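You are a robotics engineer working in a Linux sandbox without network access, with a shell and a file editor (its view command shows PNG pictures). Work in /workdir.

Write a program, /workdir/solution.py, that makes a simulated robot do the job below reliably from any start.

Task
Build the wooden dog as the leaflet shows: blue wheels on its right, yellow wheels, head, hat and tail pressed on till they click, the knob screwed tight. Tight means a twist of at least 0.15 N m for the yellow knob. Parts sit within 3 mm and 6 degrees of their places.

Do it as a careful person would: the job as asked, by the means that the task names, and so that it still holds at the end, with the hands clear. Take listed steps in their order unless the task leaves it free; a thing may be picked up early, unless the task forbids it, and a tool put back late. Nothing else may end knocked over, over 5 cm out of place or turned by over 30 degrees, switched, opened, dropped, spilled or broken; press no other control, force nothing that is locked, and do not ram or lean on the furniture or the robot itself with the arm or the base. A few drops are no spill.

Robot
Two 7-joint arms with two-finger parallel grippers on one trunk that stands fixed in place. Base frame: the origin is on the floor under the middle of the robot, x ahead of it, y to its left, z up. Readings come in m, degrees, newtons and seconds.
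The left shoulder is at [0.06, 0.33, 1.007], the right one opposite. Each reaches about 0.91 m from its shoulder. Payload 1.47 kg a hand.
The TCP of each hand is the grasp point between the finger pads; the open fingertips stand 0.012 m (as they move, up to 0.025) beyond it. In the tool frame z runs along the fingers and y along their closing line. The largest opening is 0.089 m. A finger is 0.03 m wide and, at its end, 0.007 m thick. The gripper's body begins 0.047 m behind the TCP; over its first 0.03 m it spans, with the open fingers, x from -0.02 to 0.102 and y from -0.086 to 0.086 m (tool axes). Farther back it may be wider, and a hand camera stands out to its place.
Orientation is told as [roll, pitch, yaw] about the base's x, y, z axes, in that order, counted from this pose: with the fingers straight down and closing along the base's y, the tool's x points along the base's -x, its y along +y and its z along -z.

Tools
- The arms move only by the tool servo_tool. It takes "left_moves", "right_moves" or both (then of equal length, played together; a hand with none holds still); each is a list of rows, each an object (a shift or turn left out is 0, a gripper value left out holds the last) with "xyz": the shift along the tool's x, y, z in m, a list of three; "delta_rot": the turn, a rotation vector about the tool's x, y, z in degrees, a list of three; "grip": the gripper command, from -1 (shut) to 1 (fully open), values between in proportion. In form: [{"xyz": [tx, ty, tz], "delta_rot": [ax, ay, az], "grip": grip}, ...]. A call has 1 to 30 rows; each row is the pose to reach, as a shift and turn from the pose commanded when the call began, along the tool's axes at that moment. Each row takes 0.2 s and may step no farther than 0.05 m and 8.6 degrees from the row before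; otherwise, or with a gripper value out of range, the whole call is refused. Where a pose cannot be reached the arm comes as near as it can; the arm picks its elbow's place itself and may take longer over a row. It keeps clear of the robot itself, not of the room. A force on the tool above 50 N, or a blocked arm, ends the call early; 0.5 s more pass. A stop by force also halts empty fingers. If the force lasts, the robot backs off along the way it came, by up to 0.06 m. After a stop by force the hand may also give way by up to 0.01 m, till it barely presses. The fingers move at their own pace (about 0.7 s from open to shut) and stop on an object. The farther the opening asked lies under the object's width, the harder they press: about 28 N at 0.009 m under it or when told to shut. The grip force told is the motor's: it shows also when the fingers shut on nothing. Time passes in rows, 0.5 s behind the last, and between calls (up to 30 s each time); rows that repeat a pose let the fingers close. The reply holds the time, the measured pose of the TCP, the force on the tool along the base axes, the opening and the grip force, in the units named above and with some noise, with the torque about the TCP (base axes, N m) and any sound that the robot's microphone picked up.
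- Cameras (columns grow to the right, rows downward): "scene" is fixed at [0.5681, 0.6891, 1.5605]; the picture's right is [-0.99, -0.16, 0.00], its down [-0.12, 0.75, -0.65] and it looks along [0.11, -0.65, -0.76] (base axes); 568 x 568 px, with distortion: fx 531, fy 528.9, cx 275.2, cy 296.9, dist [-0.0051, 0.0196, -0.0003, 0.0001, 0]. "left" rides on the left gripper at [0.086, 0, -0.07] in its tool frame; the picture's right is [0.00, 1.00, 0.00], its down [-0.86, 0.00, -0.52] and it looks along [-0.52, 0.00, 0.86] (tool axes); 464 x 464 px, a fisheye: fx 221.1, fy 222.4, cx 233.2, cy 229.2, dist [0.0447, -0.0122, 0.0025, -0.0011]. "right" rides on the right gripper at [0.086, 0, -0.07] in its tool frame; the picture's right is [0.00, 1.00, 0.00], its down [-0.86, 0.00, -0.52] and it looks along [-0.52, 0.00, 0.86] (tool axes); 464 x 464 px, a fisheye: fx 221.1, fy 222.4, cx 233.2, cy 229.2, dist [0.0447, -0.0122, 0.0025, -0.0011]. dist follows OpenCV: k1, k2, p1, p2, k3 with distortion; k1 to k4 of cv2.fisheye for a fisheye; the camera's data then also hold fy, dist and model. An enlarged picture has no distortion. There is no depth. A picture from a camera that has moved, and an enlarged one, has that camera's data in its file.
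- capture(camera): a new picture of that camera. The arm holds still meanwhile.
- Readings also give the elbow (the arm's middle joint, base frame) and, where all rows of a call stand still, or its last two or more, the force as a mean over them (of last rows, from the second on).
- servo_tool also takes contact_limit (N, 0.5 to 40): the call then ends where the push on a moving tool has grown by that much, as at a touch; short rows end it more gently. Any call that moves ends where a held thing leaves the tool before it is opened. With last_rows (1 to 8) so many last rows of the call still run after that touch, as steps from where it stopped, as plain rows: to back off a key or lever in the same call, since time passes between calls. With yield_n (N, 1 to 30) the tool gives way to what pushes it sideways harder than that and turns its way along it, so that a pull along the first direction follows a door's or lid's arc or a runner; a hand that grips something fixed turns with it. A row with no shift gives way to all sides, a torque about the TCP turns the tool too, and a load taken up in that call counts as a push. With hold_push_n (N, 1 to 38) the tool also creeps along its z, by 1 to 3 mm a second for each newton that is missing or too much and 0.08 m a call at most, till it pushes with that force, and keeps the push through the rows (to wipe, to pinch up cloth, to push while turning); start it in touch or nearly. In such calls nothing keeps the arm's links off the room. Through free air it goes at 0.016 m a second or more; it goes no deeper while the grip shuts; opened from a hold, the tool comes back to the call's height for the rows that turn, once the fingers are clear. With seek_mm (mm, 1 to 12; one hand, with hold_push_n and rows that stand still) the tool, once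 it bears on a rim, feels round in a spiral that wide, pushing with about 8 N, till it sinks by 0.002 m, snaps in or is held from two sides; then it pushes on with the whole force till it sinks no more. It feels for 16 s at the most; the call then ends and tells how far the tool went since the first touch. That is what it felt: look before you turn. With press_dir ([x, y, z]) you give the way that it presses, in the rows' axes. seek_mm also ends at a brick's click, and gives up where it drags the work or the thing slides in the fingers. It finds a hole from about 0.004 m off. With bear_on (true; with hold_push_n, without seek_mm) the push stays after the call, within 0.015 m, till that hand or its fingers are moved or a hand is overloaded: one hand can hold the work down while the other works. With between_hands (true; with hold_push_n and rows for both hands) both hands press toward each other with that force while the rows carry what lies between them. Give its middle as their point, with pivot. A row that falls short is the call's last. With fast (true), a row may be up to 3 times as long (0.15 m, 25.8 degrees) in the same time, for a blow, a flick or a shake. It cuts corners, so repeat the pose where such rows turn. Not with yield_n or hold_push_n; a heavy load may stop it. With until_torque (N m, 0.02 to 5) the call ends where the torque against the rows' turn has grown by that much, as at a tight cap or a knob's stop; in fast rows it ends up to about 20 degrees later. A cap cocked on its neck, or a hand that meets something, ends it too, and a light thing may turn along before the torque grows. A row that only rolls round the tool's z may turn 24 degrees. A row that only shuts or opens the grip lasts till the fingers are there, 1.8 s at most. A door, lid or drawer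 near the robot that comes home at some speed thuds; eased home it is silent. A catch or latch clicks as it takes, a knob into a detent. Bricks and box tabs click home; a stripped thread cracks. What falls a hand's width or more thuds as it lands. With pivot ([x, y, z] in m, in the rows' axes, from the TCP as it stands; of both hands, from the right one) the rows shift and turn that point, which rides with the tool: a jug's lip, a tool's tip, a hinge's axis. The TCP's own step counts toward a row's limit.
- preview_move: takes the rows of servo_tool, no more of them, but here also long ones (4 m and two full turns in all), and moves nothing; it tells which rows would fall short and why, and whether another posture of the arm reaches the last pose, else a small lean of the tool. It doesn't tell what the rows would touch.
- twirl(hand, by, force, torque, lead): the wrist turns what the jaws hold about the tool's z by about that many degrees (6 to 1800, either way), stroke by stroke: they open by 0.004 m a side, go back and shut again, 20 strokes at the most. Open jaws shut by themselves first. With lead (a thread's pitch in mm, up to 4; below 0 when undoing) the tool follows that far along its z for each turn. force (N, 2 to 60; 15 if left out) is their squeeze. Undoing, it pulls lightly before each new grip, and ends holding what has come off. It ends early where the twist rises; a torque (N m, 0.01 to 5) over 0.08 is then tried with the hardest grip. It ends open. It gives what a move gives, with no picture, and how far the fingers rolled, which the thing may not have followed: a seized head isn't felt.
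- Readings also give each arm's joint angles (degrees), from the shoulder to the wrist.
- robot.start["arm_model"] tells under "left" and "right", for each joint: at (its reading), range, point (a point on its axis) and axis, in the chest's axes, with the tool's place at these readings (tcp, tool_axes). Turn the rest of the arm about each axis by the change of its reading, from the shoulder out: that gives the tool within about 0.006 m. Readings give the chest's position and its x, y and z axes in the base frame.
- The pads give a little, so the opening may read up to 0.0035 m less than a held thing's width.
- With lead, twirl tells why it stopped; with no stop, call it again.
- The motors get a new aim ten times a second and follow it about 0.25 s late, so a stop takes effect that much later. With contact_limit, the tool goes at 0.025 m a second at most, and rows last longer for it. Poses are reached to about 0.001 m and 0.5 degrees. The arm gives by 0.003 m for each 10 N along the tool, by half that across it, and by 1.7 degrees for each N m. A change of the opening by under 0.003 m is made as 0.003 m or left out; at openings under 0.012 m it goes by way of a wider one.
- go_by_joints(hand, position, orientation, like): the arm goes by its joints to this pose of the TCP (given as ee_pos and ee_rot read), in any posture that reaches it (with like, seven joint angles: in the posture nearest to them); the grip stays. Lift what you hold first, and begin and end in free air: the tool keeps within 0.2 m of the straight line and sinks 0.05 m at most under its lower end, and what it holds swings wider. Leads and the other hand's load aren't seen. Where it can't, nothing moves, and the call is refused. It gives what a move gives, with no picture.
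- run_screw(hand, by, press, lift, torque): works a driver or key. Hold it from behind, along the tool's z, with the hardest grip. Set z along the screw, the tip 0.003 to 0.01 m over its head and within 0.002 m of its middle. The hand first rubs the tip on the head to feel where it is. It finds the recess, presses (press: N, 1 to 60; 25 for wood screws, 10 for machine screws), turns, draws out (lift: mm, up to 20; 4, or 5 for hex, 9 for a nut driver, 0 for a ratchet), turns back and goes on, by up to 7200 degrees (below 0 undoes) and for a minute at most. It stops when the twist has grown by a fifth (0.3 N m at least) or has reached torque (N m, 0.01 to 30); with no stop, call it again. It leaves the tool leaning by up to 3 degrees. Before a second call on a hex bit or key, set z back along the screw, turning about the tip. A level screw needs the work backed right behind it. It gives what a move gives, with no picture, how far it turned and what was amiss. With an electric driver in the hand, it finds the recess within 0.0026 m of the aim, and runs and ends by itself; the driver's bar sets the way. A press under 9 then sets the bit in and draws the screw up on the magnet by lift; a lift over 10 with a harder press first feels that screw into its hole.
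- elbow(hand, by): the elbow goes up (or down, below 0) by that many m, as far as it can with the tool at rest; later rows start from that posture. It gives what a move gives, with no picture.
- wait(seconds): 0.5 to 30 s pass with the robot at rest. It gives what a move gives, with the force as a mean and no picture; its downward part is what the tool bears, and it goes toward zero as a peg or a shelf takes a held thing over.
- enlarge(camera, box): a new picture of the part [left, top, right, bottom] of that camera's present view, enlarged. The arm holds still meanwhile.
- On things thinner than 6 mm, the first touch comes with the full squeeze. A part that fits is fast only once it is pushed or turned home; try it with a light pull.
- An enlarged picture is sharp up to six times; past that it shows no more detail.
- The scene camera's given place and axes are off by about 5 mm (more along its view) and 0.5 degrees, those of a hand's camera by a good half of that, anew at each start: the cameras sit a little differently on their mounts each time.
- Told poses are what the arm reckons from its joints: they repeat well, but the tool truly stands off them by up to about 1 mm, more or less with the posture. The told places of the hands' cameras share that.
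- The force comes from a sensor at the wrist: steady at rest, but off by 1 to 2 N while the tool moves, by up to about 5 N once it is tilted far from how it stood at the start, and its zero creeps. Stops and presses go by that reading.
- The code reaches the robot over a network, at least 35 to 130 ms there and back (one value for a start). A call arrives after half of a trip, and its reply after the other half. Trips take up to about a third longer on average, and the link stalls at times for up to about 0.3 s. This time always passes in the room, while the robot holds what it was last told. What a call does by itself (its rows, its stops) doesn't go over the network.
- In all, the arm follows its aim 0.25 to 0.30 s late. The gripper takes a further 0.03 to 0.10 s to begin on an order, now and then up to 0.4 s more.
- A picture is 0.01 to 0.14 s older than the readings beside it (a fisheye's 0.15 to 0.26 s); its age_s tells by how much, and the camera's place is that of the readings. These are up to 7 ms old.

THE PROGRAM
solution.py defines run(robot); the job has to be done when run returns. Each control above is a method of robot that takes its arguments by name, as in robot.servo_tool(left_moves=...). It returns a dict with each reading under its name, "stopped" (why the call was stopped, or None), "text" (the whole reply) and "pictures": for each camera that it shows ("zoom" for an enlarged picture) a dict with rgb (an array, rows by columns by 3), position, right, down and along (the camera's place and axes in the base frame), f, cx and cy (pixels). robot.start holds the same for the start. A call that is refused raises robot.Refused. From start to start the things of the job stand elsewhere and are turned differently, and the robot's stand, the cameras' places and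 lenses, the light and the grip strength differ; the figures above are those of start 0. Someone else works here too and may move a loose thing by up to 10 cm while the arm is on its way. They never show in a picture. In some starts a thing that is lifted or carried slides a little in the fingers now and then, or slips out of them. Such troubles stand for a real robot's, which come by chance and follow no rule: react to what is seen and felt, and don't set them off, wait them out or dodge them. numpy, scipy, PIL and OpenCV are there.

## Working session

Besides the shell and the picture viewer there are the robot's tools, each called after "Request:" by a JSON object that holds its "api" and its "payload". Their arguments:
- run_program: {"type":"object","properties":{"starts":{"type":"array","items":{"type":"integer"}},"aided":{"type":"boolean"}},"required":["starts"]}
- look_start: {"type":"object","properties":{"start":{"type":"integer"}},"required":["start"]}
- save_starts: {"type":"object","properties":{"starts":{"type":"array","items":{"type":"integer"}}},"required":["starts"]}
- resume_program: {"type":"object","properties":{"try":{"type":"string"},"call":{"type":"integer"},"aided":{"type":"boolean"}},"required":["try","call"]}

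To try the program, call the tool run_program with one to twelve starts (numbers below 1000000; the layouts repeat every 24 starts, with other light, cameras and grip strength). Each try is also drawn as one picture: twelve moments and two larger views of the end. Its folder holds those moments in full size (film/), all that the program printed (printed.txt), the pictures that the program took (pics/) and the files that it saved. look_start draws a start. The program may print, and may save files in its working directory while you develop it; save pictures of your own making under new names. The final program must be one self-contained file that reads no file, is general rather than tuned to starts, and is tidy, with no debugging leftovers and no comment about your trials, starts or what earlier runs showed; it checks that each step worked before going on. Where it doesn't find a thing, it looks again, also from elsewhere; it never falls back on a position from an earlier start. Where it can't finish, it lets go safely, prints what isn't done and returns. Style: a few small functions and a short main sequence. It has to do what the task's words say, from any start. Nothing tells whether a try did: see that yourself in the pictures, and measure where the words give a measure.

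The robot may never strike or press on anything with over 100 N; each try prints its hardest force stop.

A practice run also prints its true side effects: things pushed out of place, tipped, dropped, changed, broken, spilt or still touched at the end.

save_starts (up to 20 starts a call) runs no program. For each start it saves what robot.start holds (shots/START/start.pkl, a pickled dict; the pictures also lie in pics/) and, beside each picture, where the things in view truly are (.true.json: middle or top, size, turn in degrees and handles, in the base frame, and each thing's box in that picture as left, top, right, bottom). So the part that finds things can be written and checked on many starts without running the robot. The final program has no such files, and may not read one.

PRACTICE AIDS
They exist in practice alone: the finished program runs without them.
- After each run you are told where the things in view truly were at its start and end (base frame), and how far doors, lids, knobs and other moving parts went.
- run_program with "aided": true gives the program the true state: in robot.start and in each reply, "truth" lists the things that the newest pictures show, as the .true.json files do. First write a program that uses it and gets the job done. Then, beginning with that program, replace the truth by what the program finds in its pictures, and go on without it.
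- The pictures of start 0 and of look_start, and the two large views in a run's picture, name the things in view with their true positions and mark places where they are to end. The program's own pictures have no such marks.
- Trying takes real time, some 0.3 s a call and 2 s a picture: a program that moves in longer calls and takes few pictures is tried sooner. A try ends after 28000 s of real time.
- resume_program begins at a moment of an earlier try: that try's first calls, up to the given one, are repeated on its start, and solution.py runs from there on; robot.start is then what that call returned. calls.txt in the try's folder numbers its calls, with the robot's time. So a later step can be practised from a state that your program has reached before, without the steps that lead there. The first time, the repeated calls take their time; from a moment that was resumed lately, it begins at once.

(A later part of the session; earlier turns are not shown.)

Request:
{"api": "run_program", "payload": {"starts": [72,73,74,75,76,77,78,79,80,81,82,83]}}

```text
start 72: the program ran to its end; ended at 2225 s after 1105 calls; force stops 0; side effects: none; picture: runs/029_start72/film.png
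truly, at the start (base frame, m): wooden dog body middle [0.699, -0.006, 0.751], turned -6.0 degrees; blue wheel with axle middle [0.673, 0.153, 0.747], turned 115.0 degrees; blue wheel with axle middle [0.716, 0.307, 0.747], turned 121.0 degrees; gold dog collar middle [0.641, 0.399, 0.715], turned 51.0 degrees; pair of dog ears middle [0.685, -0.219, 0.727], turned 54.0 degrees; green saddle middle [0.567, -0.111, 0.718], turned 179.0 degrees; little drum middle [0.615, -0.467, 0.718], turned -91.0 degrees; yellow wheel middle [0.545, 0.204, 0.717], turned 44.0 degrees; yellow wheel middle [0.588, 0.312, 0.717], turned 16.0 degrees; wooden dog head middle [0.588, -0.248, 0.733], turned 17.0 degrees; yellow knob middle [0.69, -0.373, 0.721], turned 164.0 degrees; wooden dog tail middle [0.707, 0.404, 0.719], turned -6.0 degrees; little blue hat middle [0.726, -0.329, 0.723], turned 92.0 degrees; tray of wheels middle [0.645, 0.276, 0.712], turned -96.0 degrees; tray of dog parts middle [0.644, -0.279, 0.712], turned -89.0 degrees
truly, at the end (base frame, m): wooden dog body middle [0.623, 0.001, 0.762], turned 120.0 degrees; blue wheel with axle middle [0.591, 0.052, 0.729], turned 120.0 degrees; blue wheel with axle middle [0.651, -0.052, 0.729], turned 120.0 degrees; gold dog collar middle [0.657, -0.056, 0.771], turned -54.0 degrees; pair of dog ears middle [0.656, -0.055, 0.806], turned -61.0 degrees; green saddle middle [0.619, 0.007, 0.761], turned 120.0 degrees; little drum middle [0.619, 0.008, 0.784], turned 15.0 degrees; yellow wheel middle [0.621, 0.07, 0.729], turned -59.0 degrees; yellow wheel middle [0.681, -0.034, 0.729], turned -59.0 degrees; wooden dog head middle [0.661, -0.065, 0.805], turned 119.0 degrees; yellow knob middle [0.619, 0.008, 0.809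], turned 179.0 degrees; wooden dog tail middle [0.586, 0.065, 0.791], turned 175.0 degrees; little blue hat middle [0.656, -0.056, 0.836], turned 135.0 degrees; tray of dog parts middle [0.644, -0.279, 0.712], turned -89.0 degrees; tray of wheels middle [0.645, 0.276, 0.712], turned -96.0 degrees; glockenspiel mallet middle [0.762, -0.57, 0.713], turned -90.0 degrees
truly, parts that move: top grey drawer slides from 0 (shut) to 296 (open) mm: 0 at the start, 0 to 0 on the way, 0 at the end; left birch drawer slides from 0 (shut) to 304 (open) mm: 0 at the start, 0 to 0 on the way, 0 at the end; middle birch drawer slides from 0 (shut) to 304 (open) mm: 0 at the start, 0 to 0 on the way, 0 at the end
Mishap: made to slip
Mishap: made to doubt
Mishap: made to doubt
Mishap: made to doubt

start 73: the program ran to its end; ended at 1672 s after 848 calls; force stops 0; side effects: none; picture: runs/029_start73/film.png
truly, at the start (base frame, m): wooden dog body middle [0.65, -0.069, 0.751], turned -54.0 degrees; blue wheel with axle middle [0.617, 0.096, 0.747], turned -96.0 degrees; blue wheel with axle middle [0.705, 0.19, 0.747], turned -90.0 degrees; gold dog collar middle [0.487, 0.125, 0.71], turned 107.0 degrees; pair of dog ears middle [0.523, -0.061, 0.723], turned -77.0 degrees; green saddle middle [0.585, -0.458, 0.72], turned 110.0 degrees; little drum middle [0.562, -0.586, 0.718], turned -137.0 degrees; yellow wheel middle [0.549, 0.122, 0.717], turned -177.0 degrees; yellow wheel middle [0.549, 0.215, 0.717], turned 91.0 degrees; wooden dog head middle [0.552, -0.333, 0.733], turned -111.0 degrees; yellow knob middle [0.658, -0.489, 0.721], turned -121.0 degrees; wooden dog tail middle [0.708, 0.324, 0.719], turned -178.0 degrees; little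 blue hat middle [0.717, -0.426, 0.723], turned -117.0 degrees; tray of wheels middle [0.645, 0.19, 0.712], turned -90.0 degrees; tray of dog parts middle [0.632, -0.373, 0.712], turned -91.0 degrees; left birch drawer middle [0.631, -0.056, 0.591], slid to 0.0 (shut 0.0, open 0.304)
truly, at the end (base frame, m): wooden dog body middle [0.636, -0.082, 0.762], turned 90.0 degrees; blue wheel with axle middle [0.634, -0.022, 0.729], turned -90.0 degrees; blue wheel with axle middle [0.633, -0.142, 0.729], turned -90.0 degrees; gold dog collar middle [0.636, -0.148, 0.771], turned 29.0 degrees; pair of dog ears middle [0.635, -0.148, 0.806], turned -90.0 degrees; green saddle middle [0.635, -0.074, 0.761], turned -91.0 degrees; little drum middle [0.635, -0.074, 0.784], turned -74.0 degrees; yellow wheel middle [0.668, -0.143, 0.729], turned -90.0 degrees; yellow wheel middle [0.669, -0.022, 0.729], turned 89.0 degrees; wooden dog head middle [0.635, -0.158, 0.805], turned 90.0 degrees; yellow knob middle [0.636, -0.074, 0.809], turned -15.0 degrees; wooden dog tail middle [0.636, -0.008, 0.791], turned 93.0 degrees; little blue hat middle [0.635, -0.148, 0.836], turned -88.0 degrees; tray of dog parts middle [0.632, -0.373, 0.712], turned -91.0 degrees; tray of wheels middle [0.645, 0.188, 0.712], turned -90.0 degrees; middle birch drawer middle [0.631, -0.478, 0.591], slid to 0.0 (shut 0.0, open 0.304)
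truly, parts that move: left birch drawer slides from 0 (shut) to 304 (open) mm: 0 at the start, 0 to 0 on the way, 0 at the end; top grey drawer slides from 0 (shut) to 296 (open) mm: 0 at the start, 0 to 0 on the way, 0 at the end; middle birch drawer slides from 0 (shut) to 304 (open) mm: 0 at the start, 0 to 0 on the way, 0 at the end
Mishap: the left hand met something on its way down
Mishap: made to slip
Mishap: made to doubt

start 74: the program ran to its end; ended at 1586 s after 782 calls; force stops 0; side effects: none; picture: runs/029_start74/film.png
truly, at the start (base frame, m): wooden dog body middle [0.663, 0.139, 0.751], turned 1.0 degrees; blue wheel with axle middle [0.707, 0.296, 0.747], turned 101.0 degrees; blue wheel with axle middle [0.631, 0.508, 0.747], turned -102.0 degrees; gold dog collar middle [0.505, 0.198, 0.71], turned -154.0 degrees; pair of dog ears middle [0.638, -0.076, 0.727], turned 89.0 degrees; green saddle middle [0.568, -0.231, 0.72], turned 85.0 degrees; little drum middle [0.553, -0.313, 0.723], turned -22.0 degrees; yellow wheel middle [0.575, 0.302, 0.717], turned -90.0 degrees; yellow wheel middle [0.545, 0.373, 0.717], turned -163.0 degrees; wooden dog head middle [0.696, -0.004, 0.728], turned 173.0 degrees; yellow knob middle [0.72, -0.286, 0.721], turned -56.0 degrees; wooden dog tail middle [0.676, 0.447, 0.719], turned 41.0 degrees; little blue hat middle [0.693, -0.164, 0.723], turned 93.0 degrees; tray of dog parts middle [0.64, -0.19, 0.712], turned -90.0 degrees
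truly, at the end (base frame, m): wooden dog body middle [0.625, 0.096, 0.762], turned 59.0 degrees; blue wheel with axle middle [0.653, 0.149, 0.729], turned 59.0 degrees; blue wheel with axle middle [0.593, 0.046, 0.729], turned -121.0 degrees; gold dog collar middle [0.59, 0.04, 0.771], turned 117.0 degrees; pair of dog ears middle [0.59, 0.039, 0.806], turned 58.0 degrees; green saddle middle [0.629, 0.102, 0.761], turned 59.0 degrees; little drum middle [0.629, 0.102, 0.784], turned -83.0 degrees; yellow wheel middle [0.683, 0.131, 0.729], turned -121.0 degrees; yellow wheel middle [0.623, 0.028, 0.729], turned -121.0 degrees; wooden dog head middle [0.585, 0.031, 0.805], turned 59.0 degrees; yellow knob middle [0.629, 0.103, 0.809], turned -44.0 degrees; wooden dog tail middle [0.663, 0.159, 0.79], turned 62.0 degrees; little blue hat middle [0.591, 0.039, 0.836], turned 107.0 degrees; tray of wheels middle [0.635, 0.393, 0.712], turned -90.0 degrees; glockenspiel mallet middle [0.762, -0.47, 0.713], turned -90.0 degrees; tray of dog parts middle [0.64, -0.19, 0.712], turned -90.0 degrees
truly, parts that move: left birch drawer slides from 0 (shut) to 304 (open) mm: 0 at the start, 0 to 0 on the way, 0 at the end; top grey drawer slides from 0 (shut) to 296 (open) mm: 0 at the start, 0 to 0 on the way, 0 at the end; middle birch drawer slides from 0 (shut) to 304 (open) mm: 0 at the start, 0 to 0 on the way, 0 at the end
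Mishap: made to doubt

start 75: the program ran to its end; ended at 1596 s after 862 calls; force stops 0; side effects: none; picture: runs/029_start75/film.png
truly, at the start (base frame, m): wooden dog body middle [0.668, -0.007, 0.751], turned -140.0 degrees; blue wheel with axle middle [0.631, 0.128, 0.747], turned -54.0 degrees; blue wheel with axle middle [0.481, 0.456, 0.742], turned -164.0 degrees; gold dog collar middle [0.463, 0.02, 0.71], turned -140.0 degrees; pair of dog ears middle [0.523, -0.106, 0.723], turned -96.0 degrees; green saddle middle [0.442, -0.329, 0.718], turned -96.0 degrees; little drum middle [0.59, -0.434, 0.723], turned -114.0 degrees; yellow wheel middle [0.535, 0.15, 0.717], turned -90.0 degrees; yellow wheel middle [0.513, 0.258, 0.717], turned -102.0 degrees; wooden dog head middle [0.527, -0.256, 0.738], turned -70.0 degrees; yellow knob middle [0.65, -0.415, 0.721], turned -90.0 degrees; wooden dog tail middle [0.655, 0.325, 0.734], turned -90.0 degrees; little blue hat middle [0.648, -0.325, 0.723], turned 127.0 degrees; tray of dog parts middle [0.59, -0.34, 0.712], turned -90.0 degrees; tray of wheels middle [0.595, 0.24, 0.712], turned -90.0 degrees
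truly, at the end (base frame, m): wooden dog body middle [0.623, -0.047, 0.762], turned 107.0 degrees; blue wheel with axle middle [0.638, -0.106, 0.729], turned -73.0 degrees; blue wheel with axle middle [0.604, 0.01, 0.729], turned 106.0 degrees; gold dog collar middle [0.643, -0.11, 0.771], turned -170.0 degrees; pair of dog ears middle [0.643, -0.11, 0.806], turned -73.0 degrees; green saddle middle [0.621, -0.04, 0.761], turned -73.0 degrees; little drum middle [0.621, -0.04, 0.784], turned -66.0 degrees; yellow wheel middle [0.638, 0.02, 0.729], turned -74.0 degrees; yellow wheel middle [0.671, -0.096, 0.729], turned 113.0 degrees; wooden dog head middle [0.645, -0.12, 0.805], turned 107.0 degrees; yellow knob middle [0.621, -0.04, 0.809], turned -59.0 degrees; wooden dog tail middle [0.602, 0.024, 0.791], turned -88.0 degrees; little blue hat middle [0.642, -0.111, 0.836], turned 145.0 degrees; tray of dog parts middle [0.59, -0.34, 0.712], turned -90.0 degrees; tray of wheels middle [0.595, 0.24, 0.712], turned -90.0 degrees; green hexagon block middle [0.808, -0.449, 0.724], turned -39.0 degrees
truly, parts that move: top grey drawer slides from 0 (shut) to 296 (open) mm: 0 at the start, 0 to 0 on the way, 0 at the end; left birch drawer slides from 0 (shut) to 304 (open) mm: 0 at the start, 0 to 0 on the way, 0 at the end; middle birch drawer slides from 0 (shut) to 304 (open) mm: 0 at the start, 0 to 0 on the way, 0 at the end
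Mishap: made to doubt

start 76: the program ran to its end; ended at 1947 s after 970 calls; force stops 0; side effects: none; picture: runs/029_start76/film.png
truly, at the start (base frame, m): wooden dog body middle [0.715, 0.091, 0.751], turned -19.0 degrees; blue wheel with axle middle [0.732, 0.271, 0.747], turned 23.0 degrees; blue wheel with axle middle [0.766, 0.384, 0.747], turned -91.0 degrees; gold dog collar middle [0.718, 0.498, 0.715], turned 66.0 degrees; pair of dog ears middle [0.707, -0.139, 0.727], turned 107.0 degrees; green saddle middle [0.598, -0.207, 0.72], turned -153.0 degrees; little drum middle [0.662, -0.314, 0.723], turned -49.0 degrees; yellow wheel middle [0.624, 0.313, 0.717], turned -141.0 degrees; yellow wheel middle [0.612, 0.485, 0.717], turned -11.0 degrees; wooden dog head middle [0.588, -0.107, 0.733], turned -108.0 degrees; yellow knob middle [0.771, -0.309, 0.721], turned 134.0 degrees; wooden dog tail middle [0.625, 0.569, 0.714], turned 53.0 degrees; little blue hat middle [0.776, -0.149, 0.723], turned 75.0 degrees; tray of dog parts middle [0.69, -0.19, 0.712], turned -90.0 degrees
truly, at the end (base frame, m): wooden dog body middle [0.637, 0.097, 0.762], turned -90.0 degrees; blue wheel with axle middle [0.639, 0.037, 0.729], turned -91.0 degrees; blue wheel with axle middle [0.64, 0.157, 0.729], turned 90.0 degrees; gold dog collar middle [0.637, 0.163, 0.771], turned -54.0 degrees; pair of dog ears middle [0.636, 0.162, 0.806], turned -90.0 degrees; green saddle middle [0.637, 0.088, 0.761], turned 90.0 degrees; little drum middle [0.637, 0.088, 0.784], turned 58.0 degrees; yellow wheel middle [0.605, 0.157, 0.729], turned -90.0 degrees; yellow wheel middle [0.604, 0.037, 0.729], turned 92.0 degrees; wooden dog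 head middle [0.637, 0.173, 0.805], turned -90.0 degrees; yellow knob middle [0.637, 0.089, 0.809], turned -151.0 degrees; wooden dog tail middle [0.637, 0.023, 0.791], turned 49.0 degrees; little blue hat middle [0.637, 0.163, 0.836], turned 102.0 degrees; tray of wheels middle [0.706, 0.386, 0.712], turned -91.0 degrees; glockenspiel mallet middle [0.812, -0.47, 0.713], turned -90.0 degrees; tray of dog parts middle [0.69, -0.19, 0.712], turned -90.0 degrees
truly, parts that move: left birch drawer slides from 0 (shut) to 304 (open) mm: 0 at the start, 0 to 0 on the way, 0 at the end; middle birch drawer slides from 0 (shut) to 304 (open) mm: 0 at the start, 0 to 0 on the way, 0 at the end; top grey drawer slides from 0 (shut) to 296 (open) mm: 0 at the start, 0 to 0 on the way, 0 at the end; middle grey drawer slides from 0 (shut) to 296 (open) mm: 0 at the start, 0 to 0 on the way, 0 at the end
Mishap: the left hand met something on its way down
Mishap: the blue wheel is not where it was
Mishap: made to doubt
Mishap: the ears does not sit on its peg

start 77: the program ran to its end; ended at 1994 s after 1014 calls; force stops 0; side effects: none; picture: runs/029_start77/film.png
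truly, at the start (base frame, m): wooden dog body middle [0.765, 0.097, 0.751], turned -32.0 degrees; blue wheel with axle middle [0.606, 0.072, 0.742], turned -10.0 degrees; blue wheel with axle middle [0.698, 0.281, 0.747], turned 37.0 degrees; gold dog collar middle [0.537, 0.45, 0.71], turned -48.0 degrees; pair of dog ears middle [0.577, -0.073, 0.725], turned 1.0 degrees; green saddle middle [0.721, -0.384, 0.718], turned 150.0 degrees; little drum middle [0.636, -0.275, 0.723], turned 139.0 degrees; yellow wheel middle [0.588, 0.234, 0.717], turned 144.0 degrees; yellow wheel middle [0.599, 0.366, 0.717], turned -10.0 degrees; wooden dog head middle [0.656, -0.158, 0.733], turned -57.0 degrees; yellow knob middle [0.768, -0.311, 0.721], turned 95.0 degrees; wooden dog tail middle [0.742, 0.461, 0.719], turned -108.0 degrees; little blue hat middle [0.773, -0.266, 0.723], turned 89.0 degrees; tray of dog parts middle [0.69, -0.24, 0.712], turned -90.0 degrees; middle birch drawer middle [0.681, -0.328, 0.591], slid to 0.0 (shut 0.0, open 0.304); green hexagon block middle [0.908, -0.349, 0.724], turned -39.0 degrees
truly, at the end (base frame, m): wooden dog body middle [0.614, 0.079, 0.762], turned -91.0 degrees; blue wheel with axle middle [0.614, 0.019, 0.729], turned -91.0 degrees; blue wheel with axle middle [0.616, 0.139, 0.729], turned -90.0 degrees; gold dog collar middle [0.614, 0.145, 0.771], turned -79.0 degrees; pair of dog ears middle [0.615, 0.145, 0.806], turned 89.0 degrees; green saddle middle [0.613, 0.071, 0.761], turned -90.0 degrees; little drum middle [0.614, 0.071, 0.784], turned 168.0 degrees; yellow wheel middle [0.58, 0.02, 0.729], turned -92.0 degrees; yellow wheel middle [0.581, 0.139, 0.729], turned -89.0 degrees; wooden dog head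 middle [0.614, 0.155, 0.805], turned -91.0 degrees; yellow knob middle [0.613, 0.071, 0.808], turned 46.0 degrees; wooden dog tail middle [0.613, 0.005, 0.79], turned 72.0 degrees; little blue hat middle [0.614, 0.145, 0.836], turned 133.0 degrees; tray of wheels middle [0.695, 0.34, 0.712], turned -90.0 degrees; tray of dog parts middle [0.69, -0.239, 0.712], turned -90.0 degrees; glockenspiel mallet middle [0.812, -0.52, 0.713], turned -90.0 degrees
truly, parts that move: middle birch drawer slides from 0 (shut) to 304 (open) mm: 0 at the start, 0 to 0 on the way, 0 at the end; left birch drawer slides from 0 (shut) to 304 (open) mm: 0 at the start, 0 to 0 on the way, 0 at the end; top grey drawer slides from 0 (shut) to 296 (open) mm: 0 at the start, 0 to 0 on the way, 0 at the end
Mishap: the blue wheel is not where it was
Mishap: made to slip
Mishap: the ears does not sit on its peg

start 78: the program ran to its end; ended at 1833 s after 954 calls; force stops 1, the hardest at 50 N; side effects: none; picture: runs/029_start78/film.png
truly, at the start (base frame, m): wooden dog body middle [0.634, 0.095, 0.751], turned -160.0 degrees; blue wheel with axle middle [0.73, 0.237, 0.747], turned 13.0 degrees; blue wheel with axle middle [0.699, 0.345, 0.747], turned -89.0 degrees; gold dog collar middle [0.616, 0.613, 0.71], turned -55.0 degrees; pair of dog ears middle [0.517, -0.123, 0.725], turned 67.0 degrees; green saddle middle [0.49, -0.224, 0.718], turned -89.0 degrees; little drum middle [0.685, -0.407, 0.718], turned -84.0 degrees; yellow wheel middle [0.537, 0.268, 0.717], turned 176.0 degrees; yellow wheel middle [0.544, 0.328, 0.717], turned 47.0 degrees; wooden dog head middle [0.617, -0.088, 0.733], turned 78.0 degrees; yellow knob middle [0.722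, -0.251, 0.721], turned -47.0 degrees; wooden dog tail middle [0.697, 0.43, 0.734], turned -89.0 degrees; little blue hat middle [0.7, -0.19, 0.723], turned -90.0 degrees; tray of dog parts middle [0.64, -0.19, 0.712], turned -90.0 degrees; tray of wheels middle [0.639, 0.344, 0.712], turned -89.0 degrees
truly, at the end (base frame, m): wooden dog body middle [0.564, 0.078, 0.762], turned 92.0 degrees; blue wheel with axle middle [0.56, 0.138, 0.729], turned 91.0 degrees; blue wheel with axle middle [0.562, 0.018, 0.729], turned -89.0 degrees; gold dog collar middle [0.565, 0.012, 0.771], turned -110.0 degrees; pair of dog ears middle [0.565, 0.012, 0.806], turned -88.0 degrees; green saddle middle [0.563, 0.086, 0.761], turned -88.0 degrees; little drum middle [0.564, 0.085, 0.784], turned -23.0 degrees; yellow wheel middle [0.595, 0.139, 0.729], turned 92.0 degrees; yellow wheel middle [0.597, 0.018, 0.729], turned -89.0 degrees; wooden dog head middle [0.566, 0.002, 0.805], turned 92.0 degrees; yellow knob middle [0.563, 0.086, 0.809], turned -18.0 degrees; wooden dog tail middle [0.561, 0.152, 0.791], turned -119.0 degrees; little blue hat middle [0.565, 0.012, 0.836], turned -88.0 degrees; tray of wheels middle [0.639, 0.344, 0.712], turned -89.0 degrees; glockenspiel mallet middle [0.762, -0.47, 0.713], turned -90.0 degrees; tray of dog parts middle [0.64, -0.19, 0.712], turned -90.0 degrees
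truly, parts that move: left birch drawer slides from 0 (shut) to 304 (open) mm: 0 at the start, 0 to 0 on the way, 0 at the end; top grey drawer slides from 0 (shut) to 296 (open) mm: 0 at the start, 0 to 0 on the way, 0 at the end; middle birch drawer slides from 0 (shut) to 304 (open) mm: 0 at the start, 0 to 0 on the way, 0 at the end; middle grey drawer slides from 0 (shut) to 296 (open) mm: 0 at the start, 0 to 0 on the way, 0 at the end
Mishap: the blue wheel is not where it was
Mishap: made to doubt
Mishap: the ears does not sit on its peg

start 79: the program ran to its end; ended at 2053 s after 1099 calls; force stops 0; side effects: none; picture: runs/029_start79/film.png
truly, at the start (base frame, m): wooden dog body middle [0.758, 0.014, 0.751], turned 142.0 degrees; blue wheel with axle middle [0.663, 0.135, 0.742], turned 96.0 degrees; blue wheel with axle middle [0.539, 0.282, 0.742], turned -122.0 degrees; gold dog collar middle [0.665, 0.442, 0.715], turned -107.0 degrees; pair of dog ears middle [0.727, -0.128, 0.727], turned 40.0 degrees; green saddle middle [0.609, 0.005, 0.715], turned -26.0 degrees; little drum middle [0.667, -0.337, 0.723], turned -42.0 degrees; yellow wheel middle [0.639, 0.272, 0.717], turned -92.0 degrees; yellow wheel middle [0.619, 0.375, 0.717], turned 15.0 degrees; wooden dog head middle [0.644, -0.184, 0.733], turned -78.0 degrees; yellow knob middle [0.663, -0.44, 0.716], turned -170.0 degrees; wooden dog tail middle [0.735, 0.475, 0.719], turned 159.0 degrees; little blue hat middle [0.75, -0.24, 0.723], turned -90.0 degrees; tray of wheels middle [0.703, 0.36, 0.712], turned -92.0 degrees; tray of dog parts middle [0.69, -0.24, 0.712], turned -90.0 degrees
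truly, at the end (base frame, m): wooden dog body middle [0.694, 0.336, 0.767], turned 45.0 degrees; blue wheel with axle middle [0.649, 0.296, 0.734], turned -135.0 degrees; blue wheel with axle middle [0.734, 0.38, 0.734], turned 45.0 degrees; gold dog collar middle [0.647, 0.289, 0.776], turned -93.0 degrees; pair of dog ears middle [0.648, 0.289, 0.811], turned -135.0 degrees; green saddle middle [0.7, 0.342, 0.766], turned -135.0 degrees; little drum middle [0.7, 0.341, 0.789], turned 115.0 degrees; yellow wheel middle [0.759, 0.355, 0.734], turned 45.0 degrees; yellow wheel middle [0.674, 0.271, 0.734], turned -135.0 degrees; wooden dog head middle [0.64, 0.282, 0.81], turned 45.0 degrees; yellow knob middle [0.7, 0.342, 0.814], turned -64.0 degrees; wooden dog tail middle [0.746, 0.388, 0.796], turned 92.0 degrees; little blue hat middle [0.647, 0.289, 0.841], turned -46.0 degrees; tray of wheels middle [0.703, 0.36, 0.712], turned -92.0 degrees; tray of dog parts middle [0.69, -0.24, 0.712], turned -90.0 degrees; glockenspiel mallet middle [0.812, -0.52, 0.713], turned -90.0 degrees
truly, parts that move: left birch drawer slides from 0 (shut) to 304 (open) mm: 0 at the start, 0 to 0 on the way, 0 at the end; top grey drawer slides from 0 (shut) to 296 (open) mm: 0 at the start, 0 to 0 on the way, 0 at the end; middle birch drawer slides from 0 (shut) to 304 (open) mm: 0 at the start, 0 to 0 on the way, 0 at the end; middle grey drawer slides from 0 (shut) to 296 (open) mm: 0 at the start, 0 to 0 on the way, 0 at the end
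Mishap: the grip on the yellow wheel missed
Mishap: made to doubt
Mishap: made to doubt
Mishap: the ears does not sit on its peg

start 80: the program ran to its end; ended at 1639 s after 834 calls; force stops 0; side effects: none; picture: runs/029_start80/film.png
truly, at the start (base frame, m): wooden dog body middle [0.65, -0.016, 0.751], turned -57.0 degrees; blue wheel with axle middle [0.743, 0.112, 0.742], turned 103.0 degrees; blue wheel with axle middle [0.702, 0.202, 0.747], turned 1.0 degrees; gold dog collar middle [0.608, 0.361, 0.715], turned 20.0 degrees; pair of dog ears middle [0.659, -0.193, 0.727], turned 150.0 degrees; green saddle middle [0.57, -0.296, 0.72], turned 123.0 degrees; little drum middle [0.711, -0.323, 0.723], turned 25.0 degrees; yellow wheel middle [0.555, 0.219, 0.717], turned 59.0 degrees; yellow wheel middle [0.585, 0.29, 0.717], turned -90.0 degrees; wooden dog head middle [0.559, -0.173, 0.733], turned -136.0 degrees; yellow knob middle [0.671, -0.394, 0.721], turned 142.0 degrees; wooden dog tail middle [0.697, 0.483, 0.714], turned 142.0 degrees; little blue hat middle [0.7, -0.272, 0.723], turned -90.0 degrees; tray of wheels middle [0.645, 0.29, 0.712], turned -90.0 degrees; tray of dog parts middle [0.64, -0.271, 0.712], turned -90.0 degrees
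truly, at the end (base frame, m): wooden dog body middle [0.579, 0.009, 0.762], turned -92.0 degrees; blue wheel with axle middle [0.58, -0.051, 0.729], turned -92.0 degrees; blue wheel with axle middle [0.583, 0.069, 0.729], turned -93.0 degrees; gold dog collar middle [0.582, 0.075, 0.771], turned -13.0 degrees; pair of dog ears middle [0.582, 0.075, 0.806], turned 87.0 degrees; green saddle middle [0.58, 0.001, 0.761], turned -93.0 degrees; little drum middle [0.578, 0.001, 0.784], turned 97.0 degrees; yellow wheel middle [0.548, 0.07, 0.729], turned -93.0 degrees; yellow wheel middle [0.545, -0.05, 0.729], turned 88.0 degrees; wooden dog head middle [0.582, 0.085, 0.805], turned -92.0 degrees; yellow knob middle [0.579, 0.001, 0.809], turned -115.0 degrees; wooden dog tail middle [0.576, -0.065, 0.791], turned -135.0 degrees; little blue hat middle [0.582, 0.075, 0.836], turned -48.0 degrees; tray of wheels middle [0.645, 0.29, 0.712], turned -90.0 degrees; tray of dog parts middle [0.64, -0.271, 0.712], turned -90.0 degrees; glockenspiel mallet middle [0.762, -0.57, 0.713], turned -90.0 degrees
truly, parts that move: top grey drawer slides from 0 (shut) to 296 (open) mm: 0 at the start, 0 to 0 on the way, 0 at the end; left birch drawer slides from 0 (shut) to 304 (open) mm: 0 at the start, 0 to 0 on the way, 0 at the end; middle birch drawer slides from 0 (shut) to 304 (open) mm: 0 at the start, 0 to 0 on the way, 0 at the end
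Mishap: the ears does not sit on its peg

start 81: the program ran to its end; ended at 2639 s after 1236 calls; force stops 0; side effects: none; picture: runs/029_start81/film.png
truly, at the start (base frame, m): wooden dog body middle [0.723, -0.127, 0.751], turned -79.0 degrees; blue wheel with axle middle [0.745, 0.014, 0.742], turned 131.0 degrees; blue wheel with axle middle [0.582, -0.064, 0.742], turned 23.0 degrees; gold dog collar middle [0.756, 0.392, 0.71], turned 146.0 degrees; pair of dog ears middle [0.767, -0.558, 0.725], turned 176.0 degrees; green saddle middle [0.609, -0.154, 0.715], turned 136.0 degrees; little drum middle [0.633, -0.608, 0.718], turned 85.0 degrees; yellow wheel middle [0.669, 0.113, 0.717], turned -82.0 degrees; yellow wheel middle [0.633, 0.223, 0.717], turned 41.0 degrees; wooden dog head middle [0.614, -0.307, 0.733], turned 148.0 degrees; yellow knob middle [0.661, -0.474, 0.721], turned -41.0 degrees; wooden dog tail middle [0.753, 0.276, 0.719], turned 15.0 degrees; little blue hat middle [0.772, -0.37, 0.723], turned 56.0 degrees; tray of dog parts middle [0.69, -0.39, 0.712], turned -90.0 degrees; tray of wheels middle [0.715, 0.211, 0.712], turned -82.0 degrees; middle birch drawer middle [0.681, -0.478, 0.591], slid to 0.0 (shut 0.0, open 0.304)
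truly, at the end (base frame, m): wooden dog body middle [0.671, 0.185, 0.767], turned -88.0 degrees; blue wheel with axle middle [0.672, 0.245, 0.734], turned -88.0 degrees; blue wheel with axle middle [0.676, 0.125, 0.734], turned -89.0 degrees; gold dog collar middle [0.669, 0.251, 0.776], turned -154.0 degrees; pair of dog ears middle [0.67, 0.251, 0.811], turned 90.0 degrees; green saddle middle [0.671, 0.177, 0.766], turned 92.0 degrees; little drum middle [0.671, 0.177, 0.789], turned 159.0 degrees; yellow wheel middle [0.641, 0.124, 0.734], turned 92.0 degrees; yellow wheel middle [0.637, 0.244, 0.734], turned -88.0 degrees; wooden dog head middle [0.669, 0.261, 0.81], turned -88.0 degrees; yellow knob middle [0.672, 0.177, 0.814], turned 5.0 degrees; wooden dog tail middle [0.75, 0.292, 0.719], turned 99.0 degrees; little blue hat middle [0.67, 0.251, 0.841], turned 101.0 degrees; tray of dog parts middle [0.69, -0.39, 0.712], turned -90.0 degrees; tray of wheels middle [0.715, 0.211, 0.712], turned -82.0 degrees; middle birch drawer middle [0.681, -0.478, 0.591], slid to 0.0 (shut 0.0, open 0.304)
truly, parts that move: middle birch drawer slides from 0 (shut) to 304 (open) mm: 0 at the start, 0 to 0 on the way, 0 at the end; top grey drawer slides from 0 (shut) to 296 (open) mm: 0 at the start, 0 to 0 on the way, 0 at the end; left birch drawer slides from 0 (shut) to 304 (open) mm: 0 at the start, 0 to 0 on the way, 0 at the end
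Mishap: made to doubt
Mishap: the tail cannot be brought to its place
Mishap: the place is out of reach
Mishap: the place is out of reach
Mishap: the place is out of reach
Mishap: the place is out of reach
Mishap: the place is out of reach
Mishap: the place is out of reach
Mishap: the place is out of reach
Mishap: the place is out of reach
Mishap: the place is out of reach
Not done: putting the tail on

start 82: the program ran to its end; ended at 2367 s after 1059 calls; force stops 0; side effects: none; picture: runs/029_start82/film.png
truly, at the start (base frame, m): wooden dog body middle [0.634, 0.069, 0.751], turned -72.0 degrees; blue wheel with axle middle [0.739, 0.23, 0.747], turned 59.0 degrees; blue wheel with axle middle [0.717, 0.334, 0.747], turned -94.0 degrees; gold dog collar middle [0.476, 0.289, 0.71], turned -153.0 degrees; pair of dog ears middle [0.702, -0.078, 0.725], turned 4.0 degrees; green saddle middle [0.611, -0.486, 0.715], turned 75.0 degrees; little drum middle [0.623, -0.345, 0.723], turned -53.0 degrees; yellow wheel middle [0.556, 0.269, 0.717], turned 32.0 degrees; yellow wheel middle [0.571, 0.36, 0.717], turned 111.0 degrees; wooden dog head middle [0.61, -0.163, 0.733], turned 29.0 degrees; yellow knob middle [0.697, -0.431, 0.716], turned -169.0 degrees; wooden dog tail middle [0.691, 0.464, 0.719], turned 15.0 degrees; little blue hat middle [0.706, -0.268, 0.723], turned 173.0 degrees; tray of wheels middle [0.657, 0.338, 0.712], turned -94.0 degrees; left birch drawer middle [0.631, 0.094, 0.591], slid to 0.0 (shut 0.0, open 0.304); tray of dog parts middle [0.64, -0.24, 0.712], turned -90.0 degrees
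truly, at the end (base frame, m): wooden dog body middle [0.6, 0.047, 0.762], turned -90.0 degrees; blue wheel with axle middle [0.601, -0.013, 0.729], turned -90.0 degrees; blue wheel with axle middle [0.601, 0.108, 0.729], turned 90.0 degrees; gold dog collar middle [0.601, 0.113, 0.771], turned 176.0 degrees; pair of dog ears middle [0.709, -0.078, 0.725], turned -2.0 degrees; green saddle middle [0.601, 0.039, 0.761], turned 90.0 degrees; little drum middle [0.601, 0.039, 0.784], turned 40.0 degrees; yellow wheel middle [0.566, 0.107, 0.729], turned -90.0 degrees; yellow wheel middle [0.566, -0.013, 0.729], turned -89.0 degrees; wooden dog head middle [0.668, -0.076, 0.726], turned -89.0 degrees; yellow knob middle [0.6, 0.039, 0.809], turned 132.0 degrees; wooden dog tail middle [0.69, 0.466, 0.719], turned 86.0 degrees; little blue hat middle [0.706, -0.267, 0.723], turned 173.0 degrees; tray of wheels middle [0.657, 0.338, 0.712], turned -94.0 degrees; tray of dog parts middle [0.64, -0.238, 0.712], turned -90.0 degrees; glockenspiel mallet middle [0.762, -0.52, 0.713], turned -90.0 degrees
truly, parts that move: left birch drawer slides from 0 (shut) to 304 (open) mm: 0 at the start, 0 to 0 on the way, 0 at the end; top grey drawer slides from 0 (shut) to 296 (open) mm: 0 at the start, 0 to 0 on the way, 0 at the end; middle birch drawer slides from 0 (shut) to 304 (open) mm: 0 at the start, 0 to 0 on the way, 0 at the end; right birch drawer slides from 0 (shut) to 304 (open) mm: 0 at the start, 0 to 0 on the way, 0 at the end
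Mishap: the body did not roll over
Mishap: the grip on the saddle missed
Mishap: made to doubt
Mishap: the right arm was stopped: stopped in row 15 (right hand): the held thing left the tool; the commanded pose is now the measured one
Mishap: the grip on the head missed
Mishap: the right hand met something on its way down
Mishap: the grip on the head missed
Mishap: the right hand met something on its way down
Mishap: the grip on the head missed
Mishap: the grip on the head missed
Mishap: the grip on the head missed
Mishap: the grip on the head missed
Mishap: the grip on the head missed
Not done: putting the head on, putting the ears on, putting the hat on, putting the tail on

start 83: the program ran to its end; ended at 2075 s after 1069 calls; force stops 0; side effects: none; picture: runs/029_start83/film.png
truly, at the start (base frame, m): wooden dog body middle [0.688, 0.021, 0.751], turned -6.0 degrees; blue wheel with axle middle [0.583, 0.161, 0.742], turned -54.0 degrees; blue wheel with axle middle [0.697, 0.359, 0.747], turned -62.0 degrees; gold dog collar middle [0.69, 0.276, 0.715], turned 51.0 degrees; pair of dog ears middle [0.529, -0.291, 0.727], turned -7.0 degrees; green saddle middle [0.53, 0.036, 0.715], turned -122.0 degrees; little drum middle [0.553, -0.431, 0.718], turned -96.0 degrees; yellow wheel middle [0.607, 0.26, 0.717], turned 32.0 degrees; yellow wheel middle [0.581, 0.337, 0.717], turned -90.0 degrees; wooden dog head middle [0.603, -0.137, 0.733], turned -145.0 degrees; yellow knob middle [0.662, -0.347, 0.721], turned 176.0 degrees; wooden dog tail middle [0.665, 0.434, 0.719], turned -42.0 degrees; little blue hat middle [0.721, -0.29, 0.723], turned -45.0 degrees; tray of dog parts middle [0.64, -0.24, 0.712], turned -90.0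 degrees; tray of wheels middle [0.641, 0.337, 0.712], turned -90.0 degrees
truly, at the end (base frame, m): wooden dog body middle [0.654, 0.044, 0.762], turned -107.0 degrees; blue wheel with axle middle [0.639, -0.014, 0.729], turned -106.0 degrees; blue wheel with axle middle [0.673, 0.101, 0.729], turned 73.0 degrees; gold dog collar middle [0.673, 0.106, 0.771], turned 39.0 degrees; pair of dog ears middle [0.674, 0.106, 0.806], turned -107.0 degrees; green saddle middle [0.652, 0.037, 0.761], turned -107.0 degrees; little drum middle [0.651, 0.036, 0.784], turned 7.0 degrees; yellow wheel middle [0.605, -0.004, 0.729], turned -107.0 degrees; yellow wheel middle [0.64, 0.111, 0.729], turned 73.0 degrees; wooden dog head middle [0.676, 0.116, 0.805], turned -107.0 degrees; yellow knob middle [0.652, 0.036, 0.808], turned -127.0 degrees; wooden dog tail middle [0.632, -0.027, 0.79], turned 62.0 degrees; little blue hat middle [0.673, 0.107, 0.836], turned -1.0 degrees; tray of wheels middle [0.641, 0.337, 0.712], turned -90.0 degrees; tray of dog parts middle [0.64, -0.24, 0.712], turned -90.0 degrees; glockenspiel mallet middle [0.762, -0.52, 0.713], turned -90.0 degrees
truly, parts that move: left birch drawer slides from 0 (shut) to 304 (open) mm: 0 at the start, 0 to 0 on the way, 0 at the end; top grey drawer slides from 0 (shut) to 296 (open) mm: 0 at the start, 0 to 0 on the way, 0 at the end; middle birch drawer slides from 0 (shut) to 304 (open) mm: 0 at the start, 0 to 0 on the way, 0 at the end
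Mishap: made to slip
Mishap: the left arm was stopped: stopped in row 4 (left hand): the held thing left the tool; the commanded pose is now the measured one
Mishap: the ears does not sit on its peg
Mishap: the left arm was stopped: stopped in row 5 (left hand): the held thing left the tool; the commanded pose is now the measured one
```

```bash
cd /workdir && ls runs | tail -30 && wc -l src/* && cat dev/mk.py
```

```text
027_start54
027_start55
027_start56
027_start57
027_start58
027_start59
028_start60
028_start61
028_start62
028_start63
028_start64
028_start65
028_start66
028_start67
028_start68
028_start69
028_start70
028_start71
029_start72
029_start73
029_start74
029_start75
029_start76
029_start77
029_start78
029_start79
029_start80
029_start81
029_start82
029_start83
   86 src/a_geo.py
  106 src/b_parts.py
  178 src/c_vision.py
  215 src/d_arm.py
  128 src/e_bench.py
   75 src/f_search.py
  318 src/g_shop.py
  321 src/h_build.py
 1427 total
"""mk.py extra files... : builds solution.py from src + extras (+ tracing)"""
import sys,glob,json
args=sys.argv[1:]
s=''.join(open(f).read() for f in sorted(glob.glob('/workdir/src/[a-z]_*.py')))
for a in args:
    if a.startswith('truth='):
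        n=a[6:]; seen={}
        for c in ('scene','left','right'):
            for t in json.load(open(f'/workdir/shots/{n}/pics/000_{c}.true.json'))['things']: seen[t['name'],tuple(t.get('centre',[]))]=t
        s+='\nTRUTH='+repr([{k:t[k] for k in ('name','centre','yaw','tilt')} for t in seen.values() if 'tilt' in t])+'\n'
    elif a.startswith('start='):
        import pickle,numpy as np
        st=pickle.load(open(f'/workdir/shots/{a[6:]}/start.pkl','rb'))
        plain=lambda v:{k:plain(x) for k,x in v.items() if k not in('rgb','text')} if isinstance(v,dict) else np.asarray(v).tolist()
        s+='\nSTART='+repr(plain(st))+'\n'
    elif a.startswith('resume='):
        import pickle
        run,step,*end=a[7:].split(':'); st=pickle.load(open(f'/workdir/runs/{run}/s{int(step):02d}.pkl','rb')); print('call',st['n'],st['name'])
        if end: st['end']=int(end[0])
        s+='\nRESUME='+repr(st)+'\n'; args.append('start='+str(int(run.split('start')[1].split('_')[0])))
    else: s+=open(f'/workdir/dev/{a}.py').read()
open('/workdir/solution.py','w').write(s)
```

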